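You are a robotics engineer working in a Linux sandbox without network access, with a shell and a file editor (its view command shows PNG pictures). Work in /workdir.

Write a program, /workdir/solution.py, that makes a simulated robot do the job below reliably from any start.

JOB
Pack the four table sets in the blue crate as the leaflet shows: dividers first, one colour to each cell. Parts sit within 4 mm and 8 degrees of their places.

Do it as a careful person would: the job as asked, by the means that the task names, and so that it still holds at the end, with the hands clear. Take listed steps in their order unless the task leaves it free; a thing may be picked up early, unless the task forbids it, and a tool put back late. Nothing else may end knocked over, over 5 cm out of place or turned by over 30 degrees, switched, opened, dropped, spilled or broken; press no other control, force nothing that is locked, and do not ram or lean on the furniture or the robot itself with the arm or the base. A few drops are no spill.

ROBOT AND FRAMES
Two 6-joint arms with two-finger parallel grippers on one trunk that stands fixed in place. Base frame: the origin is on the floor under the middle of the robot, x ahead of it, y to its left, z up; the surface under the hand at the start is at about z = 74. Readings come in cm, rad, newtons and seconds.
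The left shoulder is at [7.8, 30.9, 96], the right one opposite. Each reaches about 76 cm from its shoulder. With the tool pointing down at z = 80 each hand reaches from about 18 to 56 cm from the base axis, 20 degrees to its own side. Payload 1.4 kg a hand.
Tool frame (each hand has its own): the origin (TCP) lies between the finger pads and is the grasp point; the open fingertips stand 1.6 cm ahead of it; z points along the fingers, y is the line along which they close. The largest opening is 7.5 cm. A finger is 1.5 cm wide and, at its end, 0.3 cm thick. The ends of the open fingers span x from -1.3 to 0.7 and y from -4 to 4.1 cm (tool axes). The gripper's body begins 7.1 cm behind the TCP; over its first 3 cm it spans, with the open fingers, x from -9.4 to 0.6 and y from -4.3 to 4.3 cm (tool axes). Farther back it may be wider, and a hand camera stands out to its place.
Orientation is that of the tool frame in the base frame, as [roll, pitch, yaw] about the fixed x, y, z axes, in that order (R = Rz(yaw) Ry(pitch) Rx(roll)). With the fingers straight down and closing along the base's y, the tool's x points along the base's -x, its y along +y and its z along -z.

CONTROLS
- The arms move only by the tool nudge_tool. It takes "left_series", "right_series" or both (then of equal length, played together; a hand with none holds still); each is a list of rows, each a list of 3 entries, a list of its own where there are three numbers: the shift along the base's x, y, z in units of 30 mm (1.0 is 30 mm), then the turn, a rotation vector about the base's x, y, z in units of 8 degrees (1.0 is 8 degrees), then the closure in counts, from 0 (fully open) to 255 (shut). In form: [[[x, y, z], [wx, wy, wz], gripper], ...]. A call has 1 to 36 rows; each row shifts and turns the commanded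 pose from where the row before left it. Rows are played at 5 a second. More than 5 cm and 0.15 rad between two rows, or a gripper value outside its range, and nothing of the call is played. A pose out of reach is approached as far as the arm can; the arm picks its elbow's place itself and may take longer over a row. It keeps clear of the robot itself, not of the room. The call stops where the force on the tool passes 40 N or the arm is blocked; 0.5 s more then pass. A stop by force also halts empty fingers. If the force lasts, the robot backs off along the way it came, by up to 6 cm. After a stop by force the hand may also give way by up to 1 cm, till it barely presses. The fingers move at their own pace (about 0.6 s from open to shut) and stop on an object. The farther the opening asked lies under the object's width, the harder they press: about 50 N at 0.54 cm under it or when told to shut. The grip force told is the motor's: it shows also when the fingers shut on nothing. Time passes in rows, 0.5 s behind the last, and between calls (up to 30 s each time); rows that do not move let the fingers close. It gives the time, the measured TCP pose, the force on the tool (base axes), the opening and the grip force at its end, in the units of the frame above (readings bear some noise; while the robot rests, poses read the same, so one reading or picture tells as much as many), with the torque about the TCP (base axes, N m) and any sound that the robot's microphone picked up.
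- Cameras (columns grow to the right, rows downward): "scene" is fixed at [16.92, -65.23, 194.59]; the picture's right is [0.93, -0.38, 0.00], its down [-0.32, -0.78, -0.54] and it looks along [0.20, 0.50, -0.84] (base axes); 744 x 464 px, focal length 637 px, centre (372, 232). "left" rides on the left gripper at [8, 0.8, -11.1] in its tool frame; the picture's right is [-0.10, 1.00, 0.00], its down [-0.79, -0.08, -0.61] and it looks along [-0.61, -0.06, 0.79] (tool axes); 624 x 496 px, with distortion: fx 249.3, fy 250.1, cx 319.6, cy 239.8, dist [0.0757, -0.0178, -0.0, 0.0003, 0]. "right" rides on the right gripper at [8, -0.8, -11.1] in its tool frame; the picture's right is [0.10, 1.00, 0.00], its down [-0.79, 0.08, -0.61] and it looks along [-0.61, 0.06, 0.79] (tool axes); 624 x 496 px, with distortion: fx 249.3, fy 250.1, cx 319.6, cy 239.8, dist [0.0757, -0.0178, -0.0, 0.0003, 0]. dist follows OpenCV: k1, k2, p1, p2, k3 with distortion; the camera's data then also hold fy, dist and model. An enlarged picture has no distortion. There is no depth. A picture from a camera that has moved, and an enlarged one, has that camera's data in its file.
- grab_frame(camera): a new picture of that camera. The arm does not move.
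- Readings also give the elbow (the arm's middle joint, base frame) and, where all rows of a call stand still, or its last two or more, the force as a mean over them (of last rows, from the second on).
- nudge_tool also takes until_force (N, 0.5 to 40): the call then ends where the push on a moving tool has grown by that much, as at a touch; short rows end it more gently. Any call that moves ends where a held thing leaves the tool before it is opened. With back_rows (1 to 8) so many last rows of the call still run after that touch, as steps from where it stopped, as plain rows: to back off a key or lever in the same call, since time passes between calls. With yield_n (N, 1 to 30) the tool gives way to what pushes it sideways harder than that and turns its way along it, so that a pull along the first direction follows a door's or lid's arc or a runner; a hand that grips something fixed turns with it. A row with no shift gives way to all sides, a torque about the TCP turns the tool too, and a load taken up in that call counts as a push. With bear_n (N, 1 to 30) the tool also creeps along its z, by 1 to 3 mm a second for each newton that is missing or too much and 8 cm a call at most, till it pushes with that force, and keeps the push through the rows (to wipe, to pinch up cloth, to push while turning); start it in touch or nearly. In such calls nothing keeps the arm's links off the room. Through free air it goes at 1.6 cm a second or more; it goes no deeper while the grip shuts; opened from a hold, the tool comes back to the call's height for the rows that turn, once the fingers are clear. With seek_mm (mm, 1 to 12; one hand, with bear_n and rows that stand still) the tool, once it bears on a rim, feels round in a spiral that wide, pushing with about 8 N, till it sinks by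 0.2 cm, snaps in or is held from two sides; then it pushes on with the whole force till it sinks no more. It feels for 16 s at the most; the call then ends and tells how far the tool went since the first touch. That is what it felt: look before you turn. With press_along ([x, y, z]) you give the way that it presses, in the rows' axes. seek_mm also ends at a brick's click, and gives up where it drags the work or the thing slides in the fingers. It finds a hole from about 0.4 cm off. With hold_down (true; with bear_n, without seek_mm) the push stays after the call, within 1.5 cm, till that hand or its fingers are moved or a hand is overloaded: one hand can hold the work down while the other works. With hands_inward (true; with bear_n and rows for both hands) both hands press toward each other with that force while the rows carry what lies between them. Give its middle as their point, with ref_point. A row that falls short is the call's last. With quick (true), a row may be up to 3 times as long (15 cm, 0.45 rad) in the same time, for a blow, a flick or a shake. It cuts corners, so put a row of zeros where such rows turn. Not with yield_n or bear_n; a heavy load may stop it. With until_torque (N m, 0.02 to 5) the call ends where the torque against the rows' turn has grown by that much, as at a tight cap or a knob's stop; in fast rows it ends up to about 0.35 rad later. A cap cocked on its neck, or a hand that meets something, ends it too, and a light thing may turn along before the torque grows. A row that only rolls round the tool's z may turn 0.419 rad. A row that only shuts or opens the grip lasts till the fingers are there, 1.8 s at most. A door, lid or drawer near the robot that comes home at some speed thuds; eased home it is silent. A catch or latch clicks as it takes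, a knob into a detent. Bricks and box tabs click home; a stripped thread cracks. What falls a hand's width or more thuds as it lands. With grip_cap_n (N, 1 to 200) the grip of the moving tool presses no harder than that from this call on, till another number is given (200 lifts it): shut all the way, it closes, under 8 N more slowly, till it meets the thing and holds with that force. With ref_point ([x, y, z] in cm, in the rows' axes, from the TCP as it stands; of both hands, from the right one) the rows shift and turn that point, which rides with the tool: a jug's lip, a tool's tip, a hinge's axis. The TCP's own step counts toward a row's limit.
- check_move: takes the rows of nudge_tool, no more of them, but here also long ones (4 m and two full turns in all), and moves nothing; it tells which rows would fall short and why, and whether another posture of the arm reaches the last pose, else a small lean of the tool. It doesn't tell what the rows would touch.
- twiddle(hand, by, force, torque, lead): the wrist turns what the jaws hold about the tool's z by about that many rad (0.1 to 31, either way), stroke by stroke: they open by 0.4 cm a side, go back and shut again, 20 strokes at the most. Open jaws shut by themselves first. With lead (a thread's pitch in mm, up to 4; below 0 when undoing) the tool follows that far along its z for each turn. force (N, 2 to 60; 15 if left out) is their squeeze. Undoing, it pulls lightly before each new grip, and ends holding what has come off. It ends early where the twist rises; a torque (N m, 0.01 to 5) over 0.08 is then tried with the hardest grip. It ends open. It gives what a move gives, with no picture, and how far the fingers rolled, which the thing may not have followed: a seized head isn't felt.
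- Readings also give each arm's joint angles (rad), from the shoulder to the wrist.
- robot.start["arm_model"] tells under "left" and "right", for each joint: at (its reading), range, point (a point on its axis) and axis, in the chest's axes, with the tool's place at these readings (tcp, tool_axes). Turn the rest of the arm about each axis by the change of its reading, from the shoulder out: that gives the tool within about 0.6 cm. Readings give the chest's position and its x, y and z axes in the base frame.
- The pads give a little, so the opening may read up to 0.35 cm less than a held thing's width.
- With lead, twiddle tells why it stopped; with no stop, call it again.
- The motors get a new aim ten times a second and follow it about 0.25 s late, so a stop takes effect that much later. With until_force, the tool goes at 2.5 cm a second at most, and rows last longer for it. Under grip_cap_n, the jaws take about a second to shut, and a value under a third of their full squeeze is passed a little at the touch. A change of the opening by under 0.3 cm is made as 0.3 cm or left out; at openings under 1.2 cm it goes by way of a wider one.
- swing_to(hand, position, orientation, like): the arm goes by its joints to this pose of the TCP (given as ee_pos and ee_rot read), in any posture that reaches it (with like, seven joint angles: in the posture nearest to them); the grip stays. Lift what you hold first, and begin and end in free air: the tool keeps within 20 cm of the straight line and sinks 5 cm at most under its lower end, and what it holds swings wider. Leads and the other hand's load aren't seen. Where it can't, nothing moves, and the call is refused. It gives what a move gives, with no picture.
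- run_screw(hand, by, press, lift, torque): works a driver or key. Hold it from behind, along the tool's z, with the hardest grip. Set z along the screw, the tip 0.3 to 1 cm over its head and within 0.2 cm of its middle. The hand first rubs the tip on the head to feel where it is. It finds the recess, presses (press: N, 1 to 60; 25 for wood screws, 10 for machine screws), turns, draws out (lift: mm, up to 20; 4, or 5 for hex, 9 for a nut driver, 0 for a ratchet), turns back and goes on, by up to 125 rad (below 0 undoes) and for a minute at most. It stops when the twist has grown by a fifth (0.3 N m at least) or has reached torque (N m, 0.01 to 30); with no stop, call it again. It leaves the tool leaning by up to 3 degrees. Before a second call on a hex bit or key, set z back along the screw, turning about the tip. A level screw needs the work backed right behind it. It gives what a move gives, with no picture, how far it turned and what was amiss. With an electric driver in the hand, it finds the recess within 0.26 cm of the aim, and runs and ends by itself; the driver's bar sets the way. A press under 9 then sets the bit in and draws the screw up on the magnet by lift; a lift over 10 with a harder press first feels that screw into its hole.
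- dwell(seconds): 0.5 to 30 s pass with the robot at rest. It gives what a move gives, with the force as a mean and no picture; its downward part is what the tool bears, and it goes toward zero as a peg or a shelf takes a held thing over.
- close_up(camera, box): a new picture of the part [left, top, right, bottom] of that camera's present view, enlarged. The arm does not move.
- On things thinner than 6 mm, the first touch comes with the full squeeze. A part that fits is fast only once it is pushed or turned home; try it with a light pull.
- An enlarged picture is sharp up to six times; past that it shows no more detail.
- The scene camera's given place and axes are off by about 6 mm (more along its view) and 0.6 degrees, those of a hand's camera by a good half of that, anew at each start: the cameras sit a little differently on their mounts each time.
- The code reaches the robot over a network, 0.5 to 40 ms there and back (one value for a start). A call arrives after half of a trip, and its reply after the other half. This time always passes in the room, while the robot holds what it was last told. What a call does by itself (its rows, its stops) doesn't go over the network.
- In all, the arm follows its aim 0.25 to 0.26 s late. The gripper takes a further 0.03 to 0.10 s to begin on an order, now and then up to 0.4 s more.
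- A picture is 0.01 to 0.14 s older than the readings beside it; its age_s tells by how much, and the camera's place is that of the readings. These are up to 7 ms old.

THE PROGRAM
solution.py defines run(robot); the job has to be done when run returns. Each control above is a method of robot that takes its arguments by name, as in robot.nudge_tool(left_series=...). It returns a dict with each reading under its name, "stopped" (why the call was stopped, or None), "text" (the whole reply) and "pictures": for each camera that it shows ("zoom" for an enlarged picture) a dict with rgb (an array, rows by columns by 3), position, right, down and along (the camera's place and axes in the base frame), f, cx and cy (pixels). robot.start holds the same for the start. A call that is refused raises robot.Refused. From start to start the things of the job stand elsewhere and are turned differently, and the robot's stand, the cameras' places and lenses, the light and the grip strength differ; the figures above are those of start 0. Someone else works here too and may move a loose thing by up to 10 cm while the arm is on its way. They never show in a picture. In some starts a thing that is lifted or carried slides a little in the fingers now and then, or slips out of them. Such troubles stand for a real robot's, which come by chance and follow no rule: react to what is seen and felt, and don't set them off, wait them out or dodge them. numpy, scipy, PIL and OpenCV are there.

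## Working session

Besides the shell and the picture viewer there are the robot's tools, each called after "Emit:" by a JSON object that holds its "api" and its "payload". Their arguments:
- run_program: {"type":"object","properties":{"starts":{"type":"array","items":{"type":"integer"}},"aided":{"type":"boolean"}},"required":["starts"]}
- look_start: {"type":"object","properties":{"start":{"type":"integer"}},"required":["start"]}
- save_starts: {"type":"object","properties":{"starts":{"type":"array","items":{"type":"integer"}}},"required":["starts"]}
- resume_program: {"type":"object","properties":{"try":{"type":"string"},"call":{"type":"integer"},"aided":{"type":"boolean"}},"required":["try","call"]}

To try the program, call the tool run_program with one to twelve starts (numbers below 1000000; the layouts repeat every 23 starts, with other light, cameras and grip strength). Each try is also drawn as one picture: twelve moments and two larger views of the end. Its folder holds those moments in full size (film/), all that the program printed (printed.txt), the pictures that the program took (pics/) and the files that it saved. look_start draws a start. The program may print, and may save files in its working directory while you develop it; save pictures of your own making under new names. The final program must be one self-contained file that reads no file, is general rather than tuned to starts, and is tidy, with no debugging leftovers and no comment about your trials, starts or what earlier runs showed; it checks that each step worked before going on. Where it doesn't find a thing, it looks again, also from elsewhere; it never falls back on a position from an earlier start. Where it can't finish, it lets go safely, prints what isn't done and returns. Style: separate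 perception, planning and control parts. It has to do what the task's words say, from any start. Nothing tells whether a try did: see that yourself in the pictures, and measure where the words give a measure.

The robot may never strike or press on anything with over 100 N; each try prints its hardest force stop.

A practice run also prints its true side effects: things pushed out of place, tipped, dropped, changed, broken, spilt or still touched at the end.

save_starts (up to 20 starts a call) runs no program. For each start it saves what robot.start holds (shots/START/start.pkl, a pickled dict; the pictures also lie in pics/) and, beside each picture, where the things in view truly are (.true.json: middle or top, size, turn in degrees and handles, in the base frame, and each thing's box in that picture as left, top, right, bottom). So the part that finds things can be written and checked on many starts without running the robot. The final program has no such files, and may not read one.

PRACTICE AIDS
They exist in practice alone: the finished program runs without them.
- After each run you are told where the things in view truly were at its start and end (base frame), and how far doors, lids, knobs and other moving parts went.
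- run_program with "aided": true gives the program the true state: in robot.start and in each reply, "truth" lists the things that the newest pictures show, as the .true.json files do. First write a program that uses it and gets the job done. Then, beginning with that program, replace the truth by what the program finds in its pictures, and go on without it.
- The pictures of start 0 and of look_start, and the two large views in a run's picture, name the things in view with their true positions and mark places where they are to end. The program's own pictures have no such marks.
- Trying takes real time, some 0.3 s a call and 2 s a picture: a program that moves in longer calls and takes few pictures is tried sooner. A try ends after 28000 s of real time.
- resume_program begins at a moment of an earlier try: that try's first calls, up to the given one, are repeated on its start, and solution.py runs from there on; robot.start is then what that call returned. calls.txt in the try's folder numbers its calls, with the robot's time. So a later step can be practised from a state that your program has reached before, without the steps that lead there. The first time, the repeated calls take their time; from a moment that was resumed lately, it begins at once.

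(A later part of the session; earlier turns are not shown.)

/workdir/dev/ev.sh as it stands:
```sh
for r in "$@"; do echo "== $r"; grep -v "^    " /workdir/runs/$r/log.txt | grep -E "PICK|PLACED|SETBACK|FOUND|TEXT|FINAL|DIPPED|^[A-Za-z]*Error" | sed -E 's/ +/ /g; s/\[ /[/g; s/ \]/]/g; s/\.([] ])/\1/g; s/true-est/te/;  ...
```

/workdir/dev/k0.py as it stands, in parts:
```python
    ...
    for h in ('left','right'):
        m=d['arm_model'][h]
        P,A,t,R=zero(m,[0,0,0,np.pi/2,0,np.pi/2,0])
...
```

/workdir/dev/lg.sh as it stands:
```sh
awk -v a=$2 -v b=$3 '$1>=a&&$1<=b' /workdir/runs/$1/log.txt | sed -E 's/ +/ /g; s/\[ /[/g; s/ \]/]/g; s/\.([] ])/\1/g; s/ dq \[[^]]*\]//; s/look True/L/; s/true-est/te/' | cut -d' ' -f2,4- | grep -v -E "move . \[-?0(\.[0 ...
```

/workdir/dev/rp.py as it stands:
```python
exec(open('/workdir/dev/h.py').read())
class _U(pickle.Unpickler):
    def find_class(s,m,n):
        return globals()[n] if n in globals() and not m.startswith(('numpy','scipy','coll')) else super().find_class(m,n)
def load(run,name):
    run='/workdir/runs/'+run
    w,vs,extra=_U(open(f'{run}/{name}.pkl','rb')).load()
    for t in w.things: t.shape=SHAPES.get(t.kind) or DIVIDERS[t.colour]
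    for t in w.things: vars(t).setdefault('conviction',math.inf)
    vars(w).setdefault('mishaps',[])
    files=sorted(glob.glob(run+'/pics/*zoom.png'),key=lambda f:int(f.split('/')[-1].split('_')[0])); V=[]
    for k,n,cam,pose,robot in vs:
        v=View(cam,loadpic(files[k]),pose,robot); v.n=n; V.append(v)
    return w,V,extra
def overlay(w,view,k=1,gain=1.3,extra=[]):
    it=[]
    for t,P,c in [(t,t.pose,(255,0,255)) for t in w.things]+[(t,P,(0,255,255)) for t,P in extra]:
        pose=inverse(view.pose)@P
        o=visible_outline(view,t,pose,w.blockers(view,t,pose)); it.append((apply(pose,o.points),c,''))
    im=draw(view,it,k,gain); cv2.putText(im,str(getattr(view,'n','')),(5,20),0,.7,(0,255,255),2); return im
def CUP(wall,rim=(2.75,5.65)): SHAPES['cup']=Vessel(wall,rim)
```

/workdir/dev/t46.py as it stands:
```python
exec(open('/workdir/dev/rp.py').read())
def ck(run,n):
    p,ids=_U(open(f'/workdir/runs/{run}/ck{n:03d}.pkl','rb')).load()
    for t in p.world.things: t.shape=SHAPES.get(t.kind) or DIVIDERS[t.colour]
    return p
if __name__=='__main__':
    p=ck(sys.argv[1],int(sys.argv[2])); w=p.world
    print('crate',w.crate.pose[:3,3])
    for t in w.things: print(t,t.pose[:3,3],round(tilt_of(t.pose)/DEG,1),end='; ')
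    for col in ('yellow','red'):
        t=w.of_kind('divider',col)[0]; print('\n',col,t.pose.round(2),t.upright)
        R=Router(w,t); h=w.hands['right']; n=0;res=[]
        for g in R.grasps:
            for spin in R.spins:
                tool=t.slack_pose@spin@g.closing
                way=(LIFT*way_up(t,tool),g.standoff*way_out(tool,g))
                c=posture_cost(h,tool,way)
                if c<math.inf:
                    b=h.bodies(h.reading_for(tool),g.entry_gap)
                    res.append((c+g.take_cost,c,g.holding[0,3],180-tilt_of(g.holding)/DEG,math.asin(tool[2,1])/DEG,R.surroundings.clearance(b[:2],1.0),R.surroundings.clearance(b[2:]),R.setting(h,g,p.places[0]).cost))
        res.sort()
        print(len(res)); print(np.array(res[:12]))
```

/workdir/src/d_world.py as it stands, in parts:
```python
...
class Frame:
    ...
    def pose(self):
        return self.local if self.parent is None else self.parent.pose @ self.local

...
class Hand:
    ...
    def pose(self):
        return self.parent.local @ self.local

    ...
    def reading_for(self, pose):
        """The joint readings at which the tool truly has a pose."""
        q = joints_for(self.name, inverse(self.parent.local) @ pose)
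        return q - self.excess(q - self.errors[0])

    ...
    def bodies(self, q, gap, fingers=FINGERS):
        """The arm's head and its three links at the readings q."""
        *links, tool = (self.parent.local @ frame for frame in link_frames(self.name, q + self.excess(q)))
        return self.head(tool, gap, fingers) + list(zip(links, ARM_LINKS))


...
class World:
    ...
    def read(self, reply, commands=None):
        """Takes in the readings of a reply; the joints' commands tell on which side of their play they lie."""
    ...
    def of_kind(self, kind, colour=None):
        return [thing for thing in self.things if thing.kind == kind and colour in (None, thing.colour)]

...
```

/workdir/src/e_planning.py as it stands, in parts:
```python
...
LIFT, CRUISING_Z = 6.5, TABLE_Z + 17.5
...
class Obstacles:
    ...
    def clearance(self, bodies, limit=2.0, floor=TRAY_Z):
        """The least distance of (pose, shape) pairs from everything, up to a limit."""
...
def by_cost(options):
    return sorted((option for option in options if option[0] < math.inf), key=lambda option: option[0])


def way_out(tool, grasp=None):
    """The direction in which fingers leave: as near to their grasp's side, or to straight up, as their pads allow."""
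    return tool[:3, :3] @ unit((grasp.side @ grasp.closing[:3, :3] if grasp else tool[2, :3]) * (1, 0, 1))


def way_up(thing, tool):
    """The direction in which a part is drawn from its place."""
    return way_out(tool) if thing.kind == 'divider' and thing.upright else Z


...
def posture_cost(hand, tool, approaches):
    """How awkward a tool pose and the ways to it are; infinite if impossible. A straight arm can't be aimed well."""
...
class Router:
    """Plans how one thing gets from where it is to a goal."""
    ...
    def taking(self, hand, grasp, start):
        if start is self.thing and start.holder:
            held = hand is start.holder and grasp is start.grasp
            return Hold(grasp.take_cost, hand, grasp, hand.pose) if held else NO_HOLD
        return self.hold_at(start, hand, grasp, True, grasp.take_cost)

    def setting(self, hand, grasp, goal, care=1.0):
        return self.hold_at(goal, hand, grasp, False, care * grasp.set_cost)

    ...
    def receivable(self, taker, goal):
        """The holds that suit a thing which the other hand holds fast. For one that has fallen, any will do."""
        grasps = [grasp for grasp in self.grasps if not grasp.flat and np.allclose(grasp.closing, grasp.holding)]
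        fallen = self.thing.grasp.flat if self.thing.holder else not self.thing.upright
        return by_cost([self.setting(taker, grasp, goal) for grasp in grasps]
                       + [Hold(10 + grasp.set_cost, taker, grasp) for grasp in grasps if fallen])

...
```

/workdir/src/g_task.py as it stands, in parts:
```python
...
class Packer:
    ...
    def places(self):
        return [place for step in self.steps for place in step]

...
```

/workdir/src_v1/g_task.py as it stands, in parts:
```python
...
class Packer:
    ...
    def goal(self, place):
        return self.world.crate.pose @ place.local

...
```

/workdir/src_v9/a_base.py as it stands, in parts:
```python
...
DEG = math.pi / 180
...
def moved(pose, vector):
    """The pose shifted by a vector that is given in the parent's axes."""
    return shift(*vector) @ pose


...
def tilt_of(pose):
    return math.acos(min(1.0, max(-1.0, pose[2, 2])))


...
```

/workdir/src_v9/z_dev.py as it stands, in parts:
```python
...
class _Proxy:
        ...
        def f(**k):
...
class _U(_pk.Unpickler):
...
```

```bash
cd /workdir && cat > dev/t47.py <<'E'
src=open('/workdir/dev/t46.py').read(); exec(src[:src.index("if __name__")])
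p=ck(sys.argv[1],int(sys.argv[2])); w=p.world
t=w.of_kind('divider','yellow')[0]; R=Router(w,t); goal=p.places[0]
for h in w.hands.values():
    res=[]
    for g in R.grasps:
        if g.flat or not np.allclose(g.closing,g.holding): continue
        for spin in R.spins:
            tool=goal.pose@spin@g.holding
            way=(LIFT*way_up(t,tool),g.standoff*way_out(tool,g))
            c=posture_cost(h,tool,way)
            if c<math.inf:
                b=h.bodies(h.reading_for(tool),g.exit_gap)
                res.append((c+g.set_cost,c,g.holding[0,3],180-tilt_of(g.holding)/DEG,R.surroundings.clearance(b[:2],1.0),R.surroundings.clearance(b[2:]),R.setting(h,g,goal).cost,*h.reading_for(tool)))
    res.sort(); print(h.name,len(res)); print(np.array(res[:12]))
L,Rr=w.hands['left'],w.hands['right']
print([ (round(x.cost,1)) for x in R.receivable(L,goal)],[ (round(x.cost,1)) for x in R.receivable(Rr,goal)])
print([(round(x.cost,1),round(x.grasp.holding[0,3],1),round(180-tilt_of(x.grasp.holding)/DEG)) for x in by_cost(R.taking(Rr,g,t) for g in R.grasps)][:40])
print([(round(x.cost,1),round(x.grasp.holding[0,3],1),round(180-tilt_of(x.grasp.holding)/DEG)) for x in by_cost(R.taking(L,g,t) for g in R.grasps)][:40])
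E
python3 dev/t47.py 030_start223 44; ls runs/029_start200/ck*| head -3;  python3 dev/t47.py 029_start200 $(ls runs/029_start200/ | grep ck0 | head -1 | tr -dc 0-9)
```

```text
left 2
[[ 3.32  2.87  2.02 22.    1.    2.    3.32  0.06  1.1   0.94  1.16  1.21 -1.46]
 [ 3.77  2.43  2.28 35.    1.    1.36  4.12 -0.01  1.12  0.95  1.16  0.98 -1.54]]
right 0
[]
[np.float64(3.3), np.float64(4.1)] []
[(np.float64(4.8), np.float64(-2.4), 45), (np.float64(4.9), np.float64(-4.9), 45), (np.float64(5.0), np.float64(-2.7), 45), (np.float64(5.8), np.float64(-2.9), 35), (np.float64(6.3), np.float64(-7.4), 45), (np.float64(6.3), np.float64(-5.2), 45), (np.float64(6.6), np.float64(-2.9), 35), (np.float64(6.7), np.float64(-5.2), 35), (np.float64(6.8), np.float64(-7.4), 45), (np.float64(6.8), np.float64(-9.9), 45), (np.float64(6.8), np.float64(-4.9), 45), (np.float64(6.9), np.float64(-7.7), 35), (np.float64(6.9), np.float64(-9.9), 45), (np.float64(6.9), np.float64(-2.7), 45), (np.float64(7.0), np.float64(-10.2), 35), (np.float64(7.0), np.float64(2.3), 45), (np.float64(7.0), np.float64(-5.4), 35), (np.float64(7.5), np.float64(-5.5), 22), (np.float64(7.7), np.float64(2.3), 45), (np.float64(7.8), np.float64(-2.7), 35), (np.float64(8.1), np.float64(-2.4), 45), (np.float64(8.3), np.float64(-5.5), 22), (np.float64(8.5), np.float64(-5.2), 45), (np.float64(8.7), np.float64(2.1), 35), (np.float64(8.7), np.float64(-5.4), 35), (np.float64(8.8), np.float64(-3.0), 22), (np.float64(8.8), np.float64(-2.9), 35), (np.float64(9.0), np.float64(-3.0), 22), (np.float64(9.1), np.float64(-5.5), 22), (np.float64(9.2), np.float64(2.1), 35), (np.float64(9.6), np.float64(-2.7), 45), (np.float64(9.6), np.float64(-10.5), 22), (np.float64(9.9), np.float64(-10.2), 35), (np.float64(10.0), np.float64(2.3), 45), (np.float64(10.2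), np.float64(2.6), 45), (np.float64(10.3), np.float64(-8.1), 8), (np.float64(10.7), np.float64(-5.2), 45), (np.float64(10.9), np.float64(-8.1), 8), (np.float64(11.1), np.float64(-5.4), 35), (np.float64(11.2), np.float64(-3.0), 22)]
[(np.float64(6.7), np.float64(-10.2), 45), (np.float64(7.4), np.float64(-10.2), 45), (np.float64(8.2), np.float64(-7.7), 45), (np.float64(8.3), np.float64(-7.7), 45), (np.float64(8.5), np.float64(-10.4), 35), (np.float64(9.2), np.float64(-9.9), 45), (np.float64(9.4), np.float64(-10.4), 35), (np.float64(9.5), np.float64(-10.2), 45), (np.float64(9.9), np.float64(-7.7), 45), (np.float64(10.1), np.float64(-7.9), 35), (np.float64(10.7), np.float64(-10.4), 35), (np.float64(10.9), np.float64(-7.9), 35), (np.float64(11.8), np.float64(-7.9), 35), (np.float64(11.8), np.float64(-10.4), 35), (np.float64(12.1), np.float64(-10.2), 45), (np.float64(12.6), np.float64(-10.5), 22), (np.float64(12.6), np.float64(-5.4), 35), (np.float64(12.7), np.float64(-5.4), 35), (np.float64(12.7), np.float64(-7.7), 45), (np.float64(12.9), np.float64(-10.5), 22), (np.float64(13.5), np.float64(-2.7), 45), (np.float64(14.4), np.float64(-2.7), 45), (np.float64(14.6), np.float64(-10.5), 22), (np.float64(14.8), np.float64(-10.4), 35), (np.float64(14.8), np.float64(-5.4), 35), (np.float64(15.1), np.float64(-10.2), 45), (np.float64(15.3), np.float64(-7.9), 35), (np.float64(15.4), np.float64(-8.0), 22), (np.float64(15.4), np.float64(-8.0), 22), (np.float64(15.7), np.float64(-2.9), 35), (np.float64(16.0), np.float64(-7.7), 45), (np.float64(16.1), np.float64(-2.9), 35), (np.float64(16.4), np.float64(-2.7), 45), (np.float64(16.8), np.float64(-2.7), 45), (np.float64(17.8), np.float64(-8.0), 22), (np.float64(17.9), np.float64(-10.5), 22), (np.float64(18.2), np.float64(-10.4), 35), (np.float64(18.2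), np.float64(-5.4), 35), (np.float64(18.6), np.float64(-10.2), 45), (np.float64(18.6), np.float64(-2.9), 35)]
runs/029_start200/ck043.pkl
runs/029_start200/ck122.pkl
runs/029_start200/ck184.pkl
left 7
[[ 2.17  1.72  2.02 22.    1.    2.    2.17  0.06  1.08  0.97  1.13  1.21 -1.46]
 [ 2.31  2.18 -3.22  8.    1.    2.    2.31  0.04  1.09  0.96  1.16  1.45 -1.49]
 [ 2.34  2.21  1.78  8.    1.    2.    2.34 -0.01  1.08  0.96  1.16  1.73  1.61]
 [ 2.8   2.29 -5.72  8.    1.    2.    2.8  -0.01  1.09  0.95  1.17  1.45 -1.54]
 [ 2.86  1.52  2.28 35.    1.    1.36  3.21 -0.01  1.1   0.97  1.14  0.99 -1.54]
 [ 3.07  2.94  1.78  8.    1.    2.    2.34  0.14  1.11  0.92  1.16  1.45 -1.39]
 [ 4.33  1.92  2.59 45.    1.   -0.57   inf -0.06  1.15  0.93  1.18  0.82 -1.61]]
right 0
[]
[np.float64(2.2), np.float64(2.3), np.float64(2.3), np.float64(2.8), np.float64(3.2)] []
[(np.float64(4.2), np.float64(-2.4), 45), (np.float64(4.8), np.float64(-4.9), 45), (np.float64(5.0), np.float64(-2.7), 45), (np.float64(5.4), np.float64(-2.9), 35), (np.float64(5.5), np.float64(-4.9), 45), (np.float64(5.7), np.float64(-7.4), 45), (np.float64(5.7), np.float64(-2.4), 45), (np.float64(5.8), np.float64(-9.9), 45), (np.float64(6.3), np.float64(-7.4), 45), (np.float64(6.4), np.float64(-2.7), 35), (np.float64(6.4), np.float64(-5.2), 35), (np.float64(6.5), np.float64(2.3), 45), (np.float64(6.6), np.float64(-2.9), 35), (np.float64(6.6), np.float64(-7.7), 35), (np.float64(6.8), np.float64(-5.2), 45), (np.float64(7.0), np.float64(-2.7), 45), (np.float64(7.3), np.float64(-5.4), 35), (np.float64(7.5), np.float64(-10.2), 35), (np.float64(7.5), np.float64(2.3), 45), (np.float64(7.6), np.float64(-5.5), 22), (np.float64(7.6), np.float64(-5.5), 22), (np.float64(8.3), np.float64(2.1), 35), (np.float64(8.3), np.float64(-3.0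), 22), (np.float64(8.4), np.float64(2.6), 45), (np.float64(8.8), np.float64(-7.7), 35), (np.float64(8.8), np.float64(-2.9), 35), (np.float64(8.8), np.float64(-5.2), 45), (np.float64(8.9), np.float64(-3.0), 22), (np.float64(9.1), np.float64(2.1), 35), (np.float64(9.2), np.float64(-5.4), 35), (np.float64(9.3), np.float64(-5.5), 22), (np.float64(9.8), np.float64(-2.7), 45), (np.float64(9.9), np.float64(2.3), 45), (np.float64(10.5), np.float64(-8.1), 8), (np.float64(10.6), np.float64(-8.1), 8), (np.float64(10.7), np.float64(2.1), 35), (np.float64(10.7), np.float64(-8.0), 22), (np.float64(11.2), np.float64(-3.0), 22), (np.float64(11.2), np.float64(-5.2), 45), (np.float64(11.3), np.float64(-5.6), 8)]
[(np.float64(6.5), np.float64(-10.2), 45), (np.float64(7.4), np.float64(-10.2), 45), (np.float64(8.1), np.float64(-7.7), 45), (np.float64(8.2), np.float64(-10.4), 35), (np.float64(8.2), np.float64(-7.7), 45), (np.float64(8.6), np.float64(-9.9), 45), (np.float64(9.3), np.float64(-10.4), 35), (np.float64(9.5), np.float64(-10.2), 45), (np.float64(9.7), np.float64(-10.4), 35), (np.float64(9.9), np.float64(-7.9), 35), (np.float64(10.0), np.float64(-7.7), 45), (np.float64(10.2), np.float64(-7.9), 35), (np.float64(11.7), np.float64(-7.9), 35), (np.float64(11.8), np.float64(-10.4), 35), (np.float64(12.1), np.float64(-5.4), 35), (np.float64(12.1), np.float64(-10.2), 45), (np.float64(12.1), np.float64(-10.5), 22), (np.float64(12.3), np.float64(-10.5), 22), (np.float64(12.5), np.float64(-5.4), 35), (np.float64(12.9), np.float64(-7.7), 45), (np.float64(13.4), np.float64(-2.7), 45), (np.float64(14.5), np.float64(-2.7), 45), (np.float64(14.6), np.float64(-10.5), 22), (np.float64(14.6), np.float64(-8.0), 22), (np.float64(14.8), np.float64(-5.4), 35), (np.float64(14.8), np.float64(-10.4), 35), (np.float64(15.0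), np.float64(-7.9), 35), (np.float64(15.1), np.float64(-2.9), 35), (np.float64(15.2), np.float64(-8.0), 22), (np.float64(15.2), np.float64(-10.2), 45), (np.float64(15.7), np.float64(-2.7), 45), (np.float64(16.0), np.float64(-2.9), 35), (np.float64(16.2), np.float64(-7.7), 45), (np.float64(16.9), np.float64(-2.7), 45), (np.float64(17.7), np.float64(-8.0), 22), (np.float64(17.9), np.float64(-10.5), 22), (np.float64(18.1), np.float64(-5.4), 35), (np.float64(18.2), np.float64(-10.4), 35), (np.float64(18.3), np.float64(-5.5), 22), (np.float64(18.5), np.float64(-7.9), 35)]
```

```bash
cd /workdir && sed -n 60,175p src/a_base.py; grep -n "class Hand" -A95 src/d_world.py
```

```text
    pose[:3, :3] = cv2.Rodrigues(np.array(twist[3:], float))[0]
    return pose


def rotation_vector(matrix):
    skew = np.array([matrix[2, 1] - matrix[1, 2], matrix[0, 2] - matrix[2, 0], matrix[1, 0] - matrix[0, 1]]) / 2
    sine, cosine = math.sqrt(skew @ skew), (matrix[0, 0] + matrix[1, 1] + matrix[2, 2] - 1) / 2
    if cosine < -0.99:
        return Rotation.from_matrix(matrix[:3, :3]).as_rotvec()
    return skew * math.atan2(sine, cosine) / sine if sine > 1e-12 else skew


def twist_between(start, end):
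    change = inverse(start) @ end
    return np.concatenate([change[:3, 3], rotation_vector(change)])


def apply(pose, points):
    return np.asarray(points) @ pose[:3, :3].T + pose[:3, 3]


def moved(pose, vector):
    """The pose shifted by a vector that is given in the parent's axes."""
    return shift(*vector) @ pose


def unit(vectors):
    return vectors / (np.linalg.norm(vectors, axis=-1, keepdims=True) + 1e-12)


def ramp(value, zero, one):
    return np.clip((value - zero) / (one - zero), 0, 1)


def tilt_of(pose):
    return math.acos(min(1.0, max(-1.0, pose[2, 2])))


# ------------------------------------------------------------------------------------------------------
# Kinematics: base turn, shoulder, elbow, wrist pitch, wrist yaw, roll
# ------------------------------------------------------------------------------------------------------

HANDS = ('left', 'right')
SIDE = {'left': 1, 'right': -1}
JOINT_LOW = np.array([-2.48, -1.43, 0.36, -1.43, 0.14, -1.95])
JOINT_HIGH = np.array([2.91, 1.95, 2.95, 1.43, 3.0, 1.95])
SHOULDER_OFFSET, UPPER_ARM, FOREARM, WRIST_LINK = 2.0, 26.4, (24.5, 0.0, 6.0), 7.4
WRIST_TO_TOOL = turn('y', math.pi / 2) @ shift(4.4, 0, 16.63)
TOOL_TO_WRIST = inverse(WRIST_TO_TOOL)


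def arm_base(hand):
    return np.array([6.0, 30.0 * SIDE[hand], 96.0])


def link_frames(hand, q):
    """The poses of the upper arm, the forearm, the wrist link and the tool."""
    side = SIDE[hand]
    upper = shift(*arm_base(hand)) @ turn('z', -side * q[0]) @ shift(SHOULDER_OFFSET) @ turn('y', q[1])
    fore = upper @ shift(z=UPPER_ARM) @ turn('y', q[2] - math.pi / 2)
    wrist = fore @ shift(*FOREARM) @ turn('y', q[3])
    flange = wrist @ shift(WRIST_LINK) @ turn('z', side * (q[4] - math.pi / 2)) @ turn('x', -side * q[5])
    return upper, fore, wrist, flange @ WRIST_TO_TOOL


def tool_at(hand, q):
    return link_frames(hand, q)[3]


def joints_for(hand, tool):
    """The joint angles that give a tool pose, whatever their limits. If it is too far away, the arm is straight."""
    side = SIDE[hand]
    flange = tool @ TOOL_TO_WRIST
    centre = flange[:3, 3] - arm_base(hand)
    azimuth = math.atan2(centre[1], centre[0])
    in_plane = turn('z', -azimuth) @ flange
    yaw = math.asin(min(1.0, max(-1.0, in_plane[1, 0])))
    pitch = math.atan2(-in_plane[2, 0], in_plane[0, 0])
    out = math.hypot(centre[0], centre[1]) - SHOULDER_OFFSET - WRIST_LINK * math.cos(pitch)
    up = centre[2] + WRIST_LINK * math.sin(pitch)
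    forearm = math.hypot(*FOREARM)
    cosine = (out ** 2 + up ** 2 - UPPER_ARM ** 2 - forearm ** 2) / (2 * UPPER_ARM * forearm)
    bend = math.acos(min(1.0, max(-1.0, cosine)))
    shoulder = math.atan2(out, up) - math.atan2(forearm * math.sin(bend), UPPER_ARM + forearm * cosine)
    elbow = bend + math.atan2(FOREARM[2], FOREARM[0])
    roll = turn('z', -yaw) @ turn('y', -pitch) @ in_plane
    return np.array([-side * azimuth, shoulder, elbow, pitch - shoulder - elbow + math.pi / 2,
                     math.pi / 2 + side * yaw, -side * math.atan2(roll[2, 1], roll[1, 1])])


def joint_room(q):
    """How far the joints are from their nearest limit; negative beyond it."""
    return min((q - JOINT_LOW).min(), (JOINT_HIGH - q).min())


def gravity_torques(hand, q):
    """The torque (N m) that the arm's own weight puts on each joint."""
    upper, fore, wrist, tool = link_frames(hand, q)
    pivots = [upper[:3, 3], fore[:3, 3], wrist[:3, 3], apply(wrist, WRIST_LINK * X)]
    axes = [upper[:3, 1]] * 3 + [SIDE[hand] * wrist[:3, 2]]
    centres = np.array([(pivots[0] + pivots[1]) / 2, (pivots[1] + pivots[2]) / 2, pivots[3],
                        pivots[3] + 6.4 * tool[:3, 2]])
    weights = 0.0981 * np.array([1.47, 0.98, 0.47, 1.1])
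    torques = np.zeros(6)
    for i, (pivot, axis) in enumerate(zip(pivots, axes)):
        lever = weights[i:] @ (centres[i:] - pivot)
        torques[i + 1] = lever[0] * axis[1] - lever[1] * axis[0]
    return torques


def tool_jacobian(hand, q):
    """The tool's twist for a turn of each joint."""
    tool = tool_at(hand, q)
    return np.column_stack([twist_between(tool, tool_at(hand, q + 1e-5 * step)) / 1e-5 for step in np.eye(6)])
87:class Hand:
88-    """The true tool. Each joint is off its reading by an offset, its gearing, sag, play and a slow drift.
89-
90-    The arm's footing, its parent, is off so that the TCP reads right in the middle posture."""
91-    USUAL = np.array([[0, 10, 0, 0, 0, 0], [0] * 6, [0, 1.2, 0, 5, 5, 0],
92-                      [-2.5, -1.3, -0.5, -0.5, -1, -1], [0] * 6]) / 1000
93-    DEVIATIONS = np.array([[10, 15, 15, 60, 30, 50], [5] * 6, [0, 2, 3, 8, 15, 0], [1] * 6, [2] * 6]) / 1000
94-    MIDDLE = np.array([0, 0.5, 1.6, 1.05, 1.57, 0])
95-
96-    def __init__(self, name):
97-        self.name, self.errors, self.local = name, None, None
98-        self.reading, self.play, self.gap, self.grip_force = self.MIDDLE, np.zeros(6), FULL_GAP, 0.0
99-        self.assume(self.USUAL)
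100-        lean = turn('y', -1 * DEG)
101-        self.parent = Frame(moved(lean, (tool_at(name, self.MIDDLE) - lean @ self.local)[:3, 3]))
102-
103-    @property
104-    def pose(self):
105-        return self.parent.local @ self.local
106-
107-    @property
108-    def empty(self):
109-        """Whether the fingers are shut on nothing."""
110-        return self.gap < 0.08
111-
112-    def causes(self, q):
113-        torques = gravity_torques(self.name, q) - (0, 9, 5, 0, 0, 0)
114-        return np.array([np.ones(6), q - self.MIDDLE, torques, self.play, np.ones(6)])
115-
116-    def excess(self, q):
117-        """How far the true joints lie beyond their readings."""
118-        return (self.errors * self.causes(q)).sum(axis=0)
119-
120-    @property
121-    def estimate(self):
122-        return self.errors
123-
124-    def assume(self, estimate):
125-        self.errors = estimate
126-        self.local = tool_at(self.name, self.reading + self.excess(self.reading))
127-
128-    def correct(self, change):
129-        self.assume(self.errors + change.reshape(self.errors.shape))
130-
131-    def own_sensitivity(self):
132-        return np.tile(tool_jacobian(self.name, self.reading), len(self.errors)) * self.causes(self.reading).ravel()
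133-
134-    def rates(self, point):
135-        """How a point that rides with the tool moves through the room for a turn of each joint."""
136-        return self.pose[:3, :3] @ adjoint(shift(*-point))[:3] @ tool_jacobian(self.name, self.reading)
137-
138-    def reading_for(self, pose):
139-        """The joint readings at which the tool truly has a pose."""
140-        q = joints_for(self.name, inverse(self.parent.local) @ pose)
141-        return q - self.excess(q - self.errors[0])
142-
143-    def head(self, tool, gap, fingers=FINGERS):
144-        """The two fingers, the palm and the camera for a pose of the tool, as (pose, shape) pairs."""
145-        return ([(tool @ shift(y=sign * gap / 2), shape) for sign, shape in fingers.items()]
146-                + [(tool, PALM), (tool, HAND_CAMERA[self.name])])
147-
148-    def bodies(self, q, gap, fingers=FINGERS):
149-        """The arm's head and its three links at the readings q."""
150-        *links, tool = (self.parent.local @ frame for frame in link_frames(self.name, q + self.excess(q)))
151-        return self.head(tool, gap, fingers) + list(zip(links, ARM_LINKS))
152-
153-
154-class Tracker:
155-    MODEL_ERROR = spread_of(0.025, 0.002)
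156-
157-    def __init__(self):
158-        self.blocks, self.covariance = {}, np.zeros((0, 0))
159-
160-    def restart(self, frame, spread):
161-        """Forgets what was known of a frame's errors."""
162-        if frame not in self.blocks:
163-            self.blocks[frame] = slice(len(self.covariance), len(self.covariance) + len(spread))
164-            self.covariance = np.pad(self.covariance, (0, len(spread)))
165-        self.covariance[self.blocks[frame]] = self.covariance[:, self.blocks[frame]] = 0
166-        self.loosen(frame, spread)
167-
168-    def loosen(self, frame, spread):
169-        self.covariance[self.blocks[frame], self.blocks[frame]] += spread
170-
171-    def turn(self, frame, change):
172-        """Changes a frame's pose, and keeps what is known of its errors."""
173-        frame.local, block, matrix = frame.local @ change, self.blocks[frame], adjoint(inverse(change))
174-        self.covariance[block] = matrix @ self.covariance[block]
175-        self.covariance[:, block] = self.covariance[:, block] @ matrix.T
176-
177-    def leave_behind(self, frame):
178-        """A frame that stays where another one is now, and takes over all that is known of that place."""
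179-        place = Frame(frame.local, frame.parent)
180-        self.blocks[place] = self.blocks.pop(frame)
181-        return place
182-
```

```bash
cd /workdir && cat dev/t6.py; cat > dev/t48.py <<'E'
src=open('/workdir/dev/t46.py').read(); exec(src[:src.index("if __name__")])
st=pickle.load(open('/workdir/shots/16/start.pkl','rb'))
print([j['range'] for j in st['arm_model']['left']['joints']] if 'joints' in st['arm_model']['left'] else st['arm_model']['left'])
for r in sorted(glob.glob('/workdir/runs/02[5-9]*')+glob.glob('/workdir/runs/03*')):
    c=sorted(glob.glob(r+'/ck*.pkl'),key=lambda f:int(f.split('ck')[-1][:-4]))
    if not c: continue
    try: p,_=_U(open(c[-1],'rb')).load()
    except Exception as e: continue
    s=int(r.split('start')[1].split('_')[0])
    print(s,s%23,p.world.crate.pose[:2,3],*[(h.errors[0]*1000).round().astype(int) for h in p.world.hands.values()])
E
python3 dev/t48.py
```

```text
exec(open('/workdir/dev/h.py').read())
def truth_world(s):
    st=pickle.load(open(f'/workdir/shots/{s}/start.pkl','rb')); w=World(st)
    for t in json.load(open(f'/workdir/shots/{s}/pics/000_scene.true.json'))['things']:
        k,c,T=truth_pose(t); w.put(Thing(k,c),T,spread_of(.1,.01))
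    w.crate=w.things[0]
    y=w.of_kind('divider','yellow')[0].pose@turn('z',90*DEG)
    if y[0,0]<0: y=y@turn('z',math.pi)
    for k,c,T in [('bowl',c,y@shift(a,b)) for c,a,b in(('white',-22,9.5),('green',-9.8,9.5),('green',-22,-2.3),('white',-9.8,-2.3))]+[('spoon',c,y@shift(a,-12.8)) for c,a in(('white',-23.85),('green',-18.25),('white',-12.65),('green',-7.05))]+[('cup','green',shift(*(a*w.of_kind('cup','white')[0].pose[:3,3]+(1-a)*w.of_kind('cup','white')[1].pose[:3,3]))) for a in(1/3,2/3)]:
        if all(np.linalg.norm(t.pose[:3,3]-T[:3,3])>5 for t in w.of_kind(k,c)): w.put(Thing(k,c),T,spread_of(.1,.01))
    return w
def gs(h): return '(o%.0f t%.0f l%.0f e%.2f)'%(h.grasp.holding[0,3],180-tilt_of(h.grasp.holding)/DEG,abs(math.asin(h.tool[2,1]))/DEG,h.hand.reading_for(h.tool)[2])
def packer(w):
    p=Packer.__new__(Packer); p.world=w; p.steps=leaflet_steps(w.crate); p.latest=None; p.handler=Handler(w,None,None); return p
if __name__=='__main__':
  for s in map(int,sys.argv[2:]):
    w=truth_world(s); t0=time.time(); out=''; p=packer(w)
    while (pl:=p.open_places()):
        t,g,_=p.choose(pl); o=' '+t.kind[0]
        if t.kind[:3] in sys.argv[1]:
          for rests in (p.rests_for(t.kind),[]):
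            c=Router(w,t).best_route(g,rests)
            if not c.take: o+='XXXX'; break
            o+='%s%.1f'%(c.take.hand.name[0].upper(),c.take.cost+c.put.cost)+'H'*(c.put.hand is not c.take.hand)
            if t.kind=='divider': o+=gs(c.take)+gs(c.put)*(c.put.hand is not c.take.hand)
            elif t.kind=='spoon': o+='e'*(c.take.grasp.entry_gap>5)
            elif t.kind=='cup': o+='t%.0f'%(180-tilt_of(c.take.grasp.holding)/DEG)
            if c.stop is g: break
            w.put(t,c.stop.pose,spread_of(.1,.01),c.stop.parent); o+='>'
          out+=o
        if t.parent is None: p.handler.vacated.append((t.kind,Frame(t.pose)))
        w.put(t,g.pose,spread_of(.1,.01),w.crate)
    print(s,w.crate.pose[:2,3].round().astype(int),out,'%.0fs'%(time.time()-t0),flush=True)
{'at': [-0.73182, 0.08831, 0.0, 1.72177, 1.33081, 1.58197, -0.72361], 'range': [[-2.58309, 3.01942], [-1.53589, 2.05949], [0.0, 0.0], [0.03491, 3.05433], [-1.53589, 1.53589], [0.03491, 3.10669], [-2.05949, 2.05949]], 'point': [[6.0, 30.0, -4.09], [7.49, 31.33, 0.0], [7.49, 31.33, 0.0], [9.22, 32.89, 26.3], [27.99, 49.75, 26.32], [30.93, 52.39, 18.92], [27.97, 49.78, 15.39]], 'axis': [[0.0, 0.0, -1.0], [-0.6682, 0.744, 0.0], [0.0, 0.0, 0.0], [-0.6682, 0.744, 0.0], [-0.6682, 0.744, 0.0], [0.744, 0.6682, 0.0006], [0.0069, -0.0087, 0.9999]], 'slides': [False, False, False, False, False, False, False], 'tcp': [23.48, 49.86, 2.32], 'tool_axes': [[-0.9999, -0.0082, 0.0069], [-0.0081, 0.9999, 0.0087], [-0.0069, 0.0087, -0.9999]]}
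145 7 [48.55 27.03] [ 3  8 10 16 16 36] [  3  12   6  25   7 -27]
149 11 [48.45 28.31] [-42   5  18  72  -7 -13] [ 38  16   4 -93 -13  29]
156 18 [39.29 12.51] [-16  -1   9  56  33  69] [ 42  10  -1 -79  26  41]
159 21 [44.11 27.22] [ 4 10 -3 10 -8 26] [ -9   7   4  26 -14 -22]
184 0 [44.51 12.04] [ -5   8   1   0 -25 -19] [-3 10 15 -4 -6 28]
187 3 [39.53  6.93] [ -5  20   4  33 -22   9] [  1   5   4 -28  -7  56]
189 5 [50.   22.08] [-1 11  5 49 -9 24] [  6  25  12   1  23 -15]
193 9 [43.68 11.74] [   5   -4    4   56   17 -104] [ -9  11   0 -39 -14  41]
199 15 [43.16 21.57] [ -7  13  -3 -34 -45   9] [-11  18   3  14 -29  44]
201 17 [49.28 16.87] [-11   9  10 -16 -23  -4] [ -9  10   6  53 -27 -47]
203 19 [44.54 16.85] [  6   5   5  50  11 -15] [  9  11  -8 -72  28  27]
206 22 [44.69 22.1 ] [  2   3  -5 -59   0 -38] [  2  14   3  20  -3 -45]
190 6 [44.9   6.83] [ 6  3  4 14 18 11] [  5   6  11 -25  36 -22]
196 12 [44.69 17.1 ] [  7   0  10 -30  25  21] [  5  26  12 -31  -4   7]
197 13 [44.66 21.97] [  2   8   7 -14   6  -8] [ -8  12  14 -12 -39  31]
200 16 [54.58 26.83] [ -2  16  -2 -47 -10 -39] [ -3  17  -5 -44 -10  -4]
208 1 [44.65 27.28] [ -5   2   6  48 -16 -21] [  9  18   1  27  33 -77]
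210 3 [39.75  6.97] [ -2  17   3  37 -18   6] [ -4   9   3 -24  -7  56]
212 5 [49.85 21.94] [ 0 14  3 47 -6 25] [  3  23  20 -12  20 -15]
214 7 [49.61 26.99] [ 7  5  9 27 28 40] [ -8  15   0  38  12 -22]
216 9 [44.83 12.15] [  12   -6   16   49   32 -103] [ -5  15  -3 -35 -13  38]
218 11 [49.75 26.87] [ -2  10  15  75  -4 -21] [ -4  19  -1 -87 -14  25]
220 13 [44.83 21.96] [ 2  7  6 -6  9 -2] [ -9  14   5  -9 -35  35]
223 16 [54.35 27.04] [-10 -15 -13 -34 -17 -45] [  0  16  11 -59  -9 -11]
225 18 [39.68 11.5 ] [12  0  1 73 34 72] [  7  15  -9 -75  37  50]
227 20 [49.78 22.18] [  0   9  -1 -64   8  30] [ 14  19  -2  60  25 -35]
```

```bash
cd /workdir && cat > dev/t47.py <<'E'
src=open('/workdir/dev/t46.py').read(); exec(src[:src.index("if __name__")])
p=ck(sys.argv[1],int(sys.argv[2])); w=p.world
for col,goal in zip(('yellow','red'),p.places):
  t=w.of_kind('divider',col)[0]; R=Router(w,t)
  h=w.hands['left']
  res=[]
  for g in R.grasps:
        if g.flat or not np.allclose(g.closing,g.holding): continue
        for spin in R.spins:
            tool=goal.pose@spin@g.holding
            c=posture_cost(h,tool,[])
            if c<math.inf:
                b=h.bodies(h.reading_for(tool),g.exit_gap)
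                res.append((c+g.set_cost,g.holding[0,3],180-tilt_of(g.holding)/DEG,R.surroundings.clearance(b[2:]),*h.reading_for(tool),*[h.reading_for(moved(tool,z*Z))[k] for z in (5.6,6.5) for k in (2,3)]))
  res.sort(); print(h.name,len(res),(h.errors[0]*1000).round()); print(np.array(res[:12]))
E
python3 dev/t47.py 030_start223 44;  python3 dev/t47.py 029_start200 43 | head -8; sh dev/ev.sh 029_start200 | head -8
```

```text
left 23 [-10. -14. -10. -37. -17. -44.]
[[ 0.21 -3.22  8.    2.    0.04  1.1   0.93  1.18  1.45 -1.49  0.76  1.38  0.72  1.42]
 [ 0.22  1.78  8.    2.   -0.01  1.1   0.93  1.19  1.73  1.61  0.76  1.39  0.72  1.42]
 [ 0.35  1.78  8.    2.    0.14  1.13  0.89  1.19  1.45 -1.39  0.71  1.39  0.66  1.43]
 [ 0.41 -3.22  8.    2.    0.09  1.12  0.89  1.22  1.73  1.71  0.72  1.42  0.67  1.46]
 [ 0.47  2.02 22.    2.    0.06  1.1   0.94  1.16  1.21 -1.46  0.78  1.35  0.74  1.39]
 [ 0.61 -5.72  8.    2.   -0.01  1.1   0.93  1.19  1.45 -1.54  0.76  1.39  0.72  1.43]
 [ 0.64 -2.98 22.    2.   -0.04  1.11  0.91  1.21  1.21 -1.57  0.75  1.41  0.7   1.45]
 [ 0.79  2.02 22.    2.    0.07  1.13  0.89  1.23  1.97  1.69  0.72  1.43  0.67  1.47]
 [ 1.13 -5.72  8.    2.    0.14  1.14  0.85  1.25  1.73  1.76  0.66  1.46  0.61  1.5 ]
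 [ 1.31 -5.48 22.    2.   -0.09  1.13  0.88  1.25  1.21 -1.62  0.7   1.45  0.65  1.49]
 [ 1.33 -8.22  8.    2.   -0.06  1.11  0.91  1.21  1.46 -1.59  0.74  1.41  0.7   1.44]
 [ 1.37  2.28 35.    1.36 -0.01  1.12  0.95  1.16  0.98 -1.54  0.8   1.35  0.77  1.38]]
left 19 [-10. -14. -10. -37. -17. -44.]
[[  0.13  -3.22   8.     2.     0.06   1.     1.14   0.95   1.6    0.11   1.01   1.13   0.99   1.16]
 [  0.45  -2.98  22.     2.     0.07   0.78   1.56   0.49   1.62   0.11   1.47   0.67   1.45   0.7 ]
 [  0.45   2.02  22.     2.     0.06   0.97   1.21   0.65   1.62   0.1    1.1    0.83   1.07   0.86]
 [  0.51  -5.72   8.     2.     0.07   0.89   1.34   0.85   1.6    0.11   1.23   1.03   1.21   1.06]
 [  0.84  -5.48  22.     2.     0.07   0.7    1.71   0.43   1.62   0.12   1.62   0.61   1.61   0.64]
 [  1.15  -8.22   8.     2.     0.07   0.8    1.51   0.78   1.6    0.12   1.41   0.96   1.39   0.99]
 [  1.34  -2.72  35.     2.     0.08   0.66   1.87   0.08   1.64   0.11   1.8    0.26   1.78   0.29]
 [  1.34   2.28  35.     1.35   0.07   0.82   1.58   0.2    1.63   0.1    1.51   0.38   1.49   0.41]
 [  1.47  -7.98  22.     2.     0.08   0.62   1.85   0.37   1.62   0.12   1.76   0.56   1.74   0.59]
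 [  1.73  -5.22  35.     2.     0.08   0.59   2.     0.02   1.64   0.11   1.92   0.22   1.91   0.25]
 [  2.04 -10.72   8.     2.     0.08   0.71   1.67   0.71   1.6    0.12   1.57   0.89   1.55   0.92]
 [  2.36  -7.72  35.     2.     0.09   0.52   2.12  -0.03   1.64   0.12   2.04   0.18   2.03   0.22]]
left 24 [ -7.  -1.  -9. -50. -22. -47.]
[[ 0.15 -3.22  8.    2.    0.04  1.09  0.96  1.16  1.45 -1.49  0.82  1.34  0.79  1.38]
 [ 0.15  1.78  8.    2.   -0.01  1.08  0.96  1.16  1.73  1.61  0.82  1.34  0.79  1.38]
 [ 0.19  1.78  8.    2.    0.14  1.11  0.92  1.16  1.45 -1.39  0.77  1.35  0.73  1.39]
 [ 0.23 -3.22  8.    2.    0.09  1.1   0.92  1.19  1.73  1.71  0.78  1.38  0.74  1.41]
 [ 0.45  2.02 22.    2.    0.06  1.08  0.97  1.13  1.21 -1.46  0.83  1.31  0.8   1.35]
 [ 0.52 -2.98 22.    2.   -0.04  1.1   0.94  1.19  1.21 -1.57  0.8   1.37  0.77  1.4 ]
 [ 0.54 -5.72  8.    2.   -0.01  1.09  0.95  1.17  1.45 -1.54  0.82  1.35  0.78  1.38]
== 029_start200
43 FOUND 19 {}
44 PICK ydiv8 r c5.8 off-9.9 tilt45 lean-7 elbow0.74 | 59 PICK ydiv8 l c2.8 off-5.7 tilt8 lean45 elbow2.33 | 122 PLACED ydiv8 [0.1 0.4 0.1] tilt0.4 misfit0.13 stag [0 0] 
123 PICK rdiv13 r c9.6 off-10.2 tilt45 lean-15 elbow0.68 | 139 PICK rdiv13 l c0.5 off-5.7 tilt8 lean45 elbow2.30 | 184 PLACED rdiv13 [-0.1 0.1 0] tilt0.2 misfit0.04 stag [0 0] 
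185 PICK wdis9 l c0.5 off0.5 tilt33 lean34 elbow1.72 | 208 PLACED wdis9 [-1.5 -1.4 -0.1] tilt0.1 misfit0.53 stag [0 0] 
208 PICK wdis9 l c0.1 off0.5 tilt33 lean33 elbow2.47 | 222 SETBACK the left hand has met something
224 TEXT stopped in row 5 (left hand): the held thing left the tool; the commanded pose is now the measured one ['stopped in row 5 (left hand): the held thing left the tool; the commanded pose is now the measured one']
224 SETBACK the left arm was stopped: stopped in row 5 (left hand): the held thing left the tool; the commanded pose is now the measured one
```

```bash
cd /workdir && grep -n "cloud" src/[a-y]*.py | cut -c1-150; sh dev/ev.sh 030_start216 | cut -c1-200 | tail -22; sh dev/lg.sh 030_start214 698 730 170
```

```text
src/b_shapes.py:76:    The cloud of points covers the edges, or the faces of a bulky shape. A ridged one shows its upright edges."""
src/b_shapes.py:87:        self.cloud = points[np.unique((points / 0.3).round(), axis=0, return_index=True)[1]]
src/b_shapes.py:133:    """Thin upright walls. Their cloud also covers their upper faces, so that no grasp is planned astride one."""
src/b_shapes.py:137:        top = self.cloud[self.cloud[:, 2] > self.corners[:, 2].max() - 0.01]
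src/b_shapes.py:138:        self.cloud = np.concatenate([self.cloud, top - 0.9 * Z, top - 1.8 * Z])
src/d_world.py:365:        if not view.contains(apply(expected, thing.shape.cloud[::10])).any():
src/e_planning.py:160:    def __init__(self, bodies, clouds=()):
src/e_planning.py:161:        self.points = np.concatenate([apply(pose, shape.cloud) for pose, shape in bodies] + list(clouds))
src/e_planning.py:185:    clouds = [box(np.arange(SHELF[0][1], 12, -1), np.arange(*SHELF[1]), np.linspace(*SHELF[2], 5))]
src/e_planning.py:191:        clouds.append(np.stack([foot + 0.3 * z, world.crate.pose[1, 3] + y, TABLE_Z + z], axis=2).reshape(-1, 3))
src/e_planning.py:193:                     + [body for hand in arms for body in hand.bodies(hand.reading, hand.gap)], clouds)
206 SETBACK stopped in row 5 (left hand): the force on the tool passed its limit at 40 N (the readings are from after the stop); the commanded pose is now the measured one
207 PICK wdis7 l c0.2 off0.5 tilt33 lean33 elbow1.56 | 217 TEXT stopped in row 7 (left hand): the held thing left the tool; the commanded pose is now the measured one ['stops so far: 4, the hardest at
217 SETBACK stopped in row 7 (left hand): the held thing left the tool; the commanded pose is now the measured one
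230 FOUND 19 {}
231 PICK wdis19 l c0.0 off0.5 tilt33 lean18 elbow2.51 | 264 PLACED wdis19 [-0.8 -0.3 0.1] tilt0.1 misfit0.22 stag [0 0] 
264 PICK wdis8 l c0.2 off-0.5 tilt33 lean-33 elbow1.10 | 289 PLACED wdis8 [-0.4 0.7 -0.1] tilt0.1 misfit0.20 stag [0 0] 
290 PICK wdis8 l c2.8 off0.5 tilt38 lean7 elbow1.80 | 314 PLACED wdis8 [-0.8 -0.7 -0] tilt0.0 misfit0.26 stag [0 0] 
314 PICK gdis0 l c0.1 off-0.5 tilt33 lean-33 elbow2.23 | 338 PLACED gdis0 [-0.4 0.4 -0.2] tilt0.1 misfit0.14 stag [0 0] 
339 PICK wbow16 l c0.0 off0.7 tilt15 lean14 elbow1.88 | 369 PLACED wbow16 [0 -2.1 0.1] tilt0.3 misfit0.56 stag [-1.2 -0.8] 
369 PICK gbow17 l c0.0 off-0.7 tilt15 lean-14 elbow1.07 | 393 PLACED gbow17 [0.1 1.8 0.3] tilt1.2 misfit0.46 stag [-10.8 2.8] 
394 PICK gbow17 l c0.0 off-0.7 tilt15 lean-13 elbow1.73 | 415 PLACED gbow17 [0.3 0.5 0.1] tilt0.2 misfit0.13 stag [0 0] 
416 PICK gdis18 l c3.2 off0.5 tilt38 lean4 elbow1.85 | 468 PLACED gdis18 [2.9 -4.5 0] tilt0.2 misfit1.33 stag [0 0] 
469 PICK gdis18 l c2.4 off0.5 tilt38 lean33 elbow1.12 | 471 SETBACK the left hand has met something
474 TEXT stopped in row 16 (left hand): the force on the tool passed its limit at 40 N (the readings are from after the stop); the commanded pose is now the measured one ['stops so far: 5, the hardest
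474 SETBACK stopped in row 16 (left hand): the force on the tool passed its limit at 40 N (the readings are from after the stop); the commanded pose is now the measured one
477 TEXT stopped in row 8 (left hand): the force on the tool passed its limit at 40 N (the readings are from after the stop); the commanded pose is now the measured one ['stops so far: 6, the hardest 
477 SETBACK stopped in row 8 (left hand): the force on the tool passed its limit at 40 N (the readings are from after the stop); the commanded pose is now the measured one
480 TEXT stopped in row 6 (left hand): the force on the tool passed its limit at 40 N (the readings are from after the stop); the commanded pose is now the measured one ['stops so far: 7, the hardest 
480 SETBACK stopped in row 6 (left hand): the force on the tool passed its limit at 40 N (the readings are from after the stop); the commanded pose is now the measured one
481 PICK gdis18 l c2.4 off0.5 tilt38 lean33 elbow1.12 | 488 SETBACK the left hand has met something
492 PICK gdis18 l c3.1 off0.5 tilt38 lean9 elbow1.84 | 498 SETBACK the left hand has met something
too setbacks
700 L s:38/38,0/0 l:63/63,27/40 r:123/127,35/74 | d [-0.4 -0.1 -0 -0.4 0.5 -0.5] 
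700 PLACED gspo13 [1 1 -0.1] tilt 6.2 misfit 2.07 stag [0 0] 
700 PICK gspo13 left cost 0.0 [38.56 16.22 74.41] off 0.3 tilt 6 lean 3 elbow 1.82
701 look None s:38/38,0/0 | d [-0 -0 -0 0 0 -0] 
703 move l [-1.86 -1.15 -3.34] miss [1.2 -0.9 0.6] F [-6 2 -1] 4.03
704 L l:50/54,30/51 | d [-1.3 -0.2 0.1 -0.8 -2.1 -0] 
705 move l [0.13 0.36 -6.24] miss [1 -0 1.4] F [0 0 3] 4.03
707 look False l:44/48,21/59 s:41/41,0/0 | d [-0 -0 -0 0 0 0] 
708 move l [-0.17 0.08 -0.52] miss [-0.1 -0.1 0.2] F [-1 0 2] 4.03
709 grip 0 -> 0.0 42.6
709 SETBACK the fingers missed the green spoon
712 grip 1.5 -> 1.49 0.0
713 move l [-0.16 -0.19 6.5] miss [-0.1 0 0] F [0 2 -4] 1.49
714 PICK gspo13 left cost 0.0 [38.63 16.36 74.42] off 0.3 tilt 33 lean 3 elbow 2.34
715 look None s:62/62,0/0 | d [-0 -0 0 0 0 -0] 
717 move l [0.45 -0.6 0.07] miss [1.2 -0.5 1] F [5 -3 1] 4.0
718 look False l:46/62,41/77 | d [-6.2 2.9 10 -0.5 -5.2 5] 
721 look False s:68/68,0/0 l:47/62,39/77 r:111/115,34/72 | d [0.1 -0 0 0.1 0 -0] 
721 SETBACK the green spoon is not where it was
725 move r [-18.09 -42.79 -15.76] miss [0.6 -0.2 0.7] F [3 -4 3] 7.5
726 move l [0.96 -2.68 9.25] miss [0.2 -0.2 1.1] F [1 0 -4] 7.5
727 look None l:78/79
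728 move l [-7.66 7.44 -4.65] miss [-0.1 -0.5 -0] F [4 -2 2] 7.5
729 look None l:79/89
730 move l [2.35 3.15 8.01] miss [-0.1 -0.2 -0.6] F [0 -2 -4] 7.5
```

```bash
cd /workdir && sh dev/lg.sh 030_start214 668 700 170; python3 - <<'E'
import cv2,numpy as np,glob
r='/workdir/runs/030_start214/'
ims=[cv2.resize(cv2.imread(r+f'ov{n}.jpg'),(624,496)) for n in (684,685,690,691,694,695,699,704,718) if glob.glob(r+f'ov{n}.jpg')]
print(sorted(int(f[-7:-4]) for f in glob.glob(r+'ov[67][0-9][0-9].jpg') if 665<int(f[-7:-4])<725))
E
```

```text
668 move r [0.41 -27.37 25.71] miss [0.2 0.8 0.2] F [3 3 6] 7.5
668 PICK gspo13 left cost 2.0 [38.37 16.2 74.43] off -0.8 tilt 10 lean 0 elbow 1.66
669 L s:108/108,57/59 | d [0 0.1 -0 0.1 0.4 1.4] 
671 move l [4.92 -20.59 -11.84] miss [0.7 1.2 0.2] F [-9 2 -1] 6.76
672 L l:63/63,54/60 | d [0.1 0.2 -0 -0.1 0.1 1] 
673 move l [-0.25 -0.37 -5.16] miss [1.5 -0.4 0.4] F [1 0 2] 6.76
675 L l:43/49,62/66 s:71/71,40/44 | d [-0.3 -0.1 -0.1 -0.2 0.3 1.8] 
676 move l [-0.15 0.04 -0.46] miss [-1 0.2 -1.1] F [-2 1 2] 6.76
677 grip 0 -> 3.53 59.6
679 move l [0.06 -0.08 6.57] miss [0.6 -0 -0.1] F [-2 0 -4] 3.53
679 PUT gspo13 [-11.05 -11.05 0.4] cost 0.9 elbow 1.98
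680 move l [1.61 1.03 -0.14] miss [0.2 -0.2 1] F [1 0 2] 3.53
682 L l:64/64,64/65 r:84/86,38/66 | d [2.4 -3.8 -8.5 -1.9 1.7 1.6] 
683 move l [0.52 0.37 -2.12] miss [0.2 -0.6 -0.4] F [0 -2 3] 3.53
686 L s:24/24,0/0 l:59/59,60/66 r:71/72,38/67 | d [-0.3 0.3 0.2 0.1 0.1 0.4] 
690 move l [-0.32 0.19 -1.65] miss [-0.3 -0.3 0.4] F [0 0 2] 3.53
691 move l [0.09 0.02 -2.16] miss [-1.6 2.3 19.4] F [-2 -3 16] 3.53
693 L l:58/58,54/57 r:52/53,26/56 | d [0.3 0.2 -0.1 0.1 -0.1 0.2] 
694 grip 6.4 -> 6.42 0.0
695 move l [0.06 0.27 6.19] miss [0.1 0.2 0] F [-1 -2 -3] 6.42
697 look False l:62/62,23/38 r:123/126,33/74 | d [-1 0.1 -0 -2.5 -6 6.5] 
700 L s:38/38,0/0 l:63/63,27/40 r:123/127,35/74 | d [-0.4 -0.1 -0 -0.4 0.5 -0.5] 
700 PLACED gspo13 [1 1 -0.1] tilt 6.2 misfit 2.07 stag [0 0] 
700 PICK gspo13 left cost 0.0 [38.56 16.22 74.41] off 0.3 tilt 6 lean 3 elbow 1.82
[666, 667, 669, 672, 674, 675, 681, 682, 684, 685, 686, 692, 693, 696, 697, 698, 699, 700, 701, 704, 706, 707, 715, 718, 719, 720, 721]
```

```bash
cd /workdir && cat > dev/sh.py <<'E'
import cv2,numpy as np,sys
r='/workdir/runs/'+sys.argv[1]+'/'; nc=int(sys.argv[2]); W=1860//nc if nc>2 else 900
ims=[cv2.resize(cv2.imread(r+f'ov{int(n):03d}.jpg'),(W,int(W*.795)),interpolation=cv2.INTER_AREA) for n in sys.argv[3:]]
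while len(ims)%nc: ims.append(ims[0]*0)
cv2.imwrite('/workdir/dev/a.png',np.vstack([np.hstack(ims[i:i+nc]) for i in range(0,len(ims),nc)]))
E
python3 dev/sh.py 030_start214 3 675 681 682 685 692 693 696 697 704
```

```text
(no output)
```

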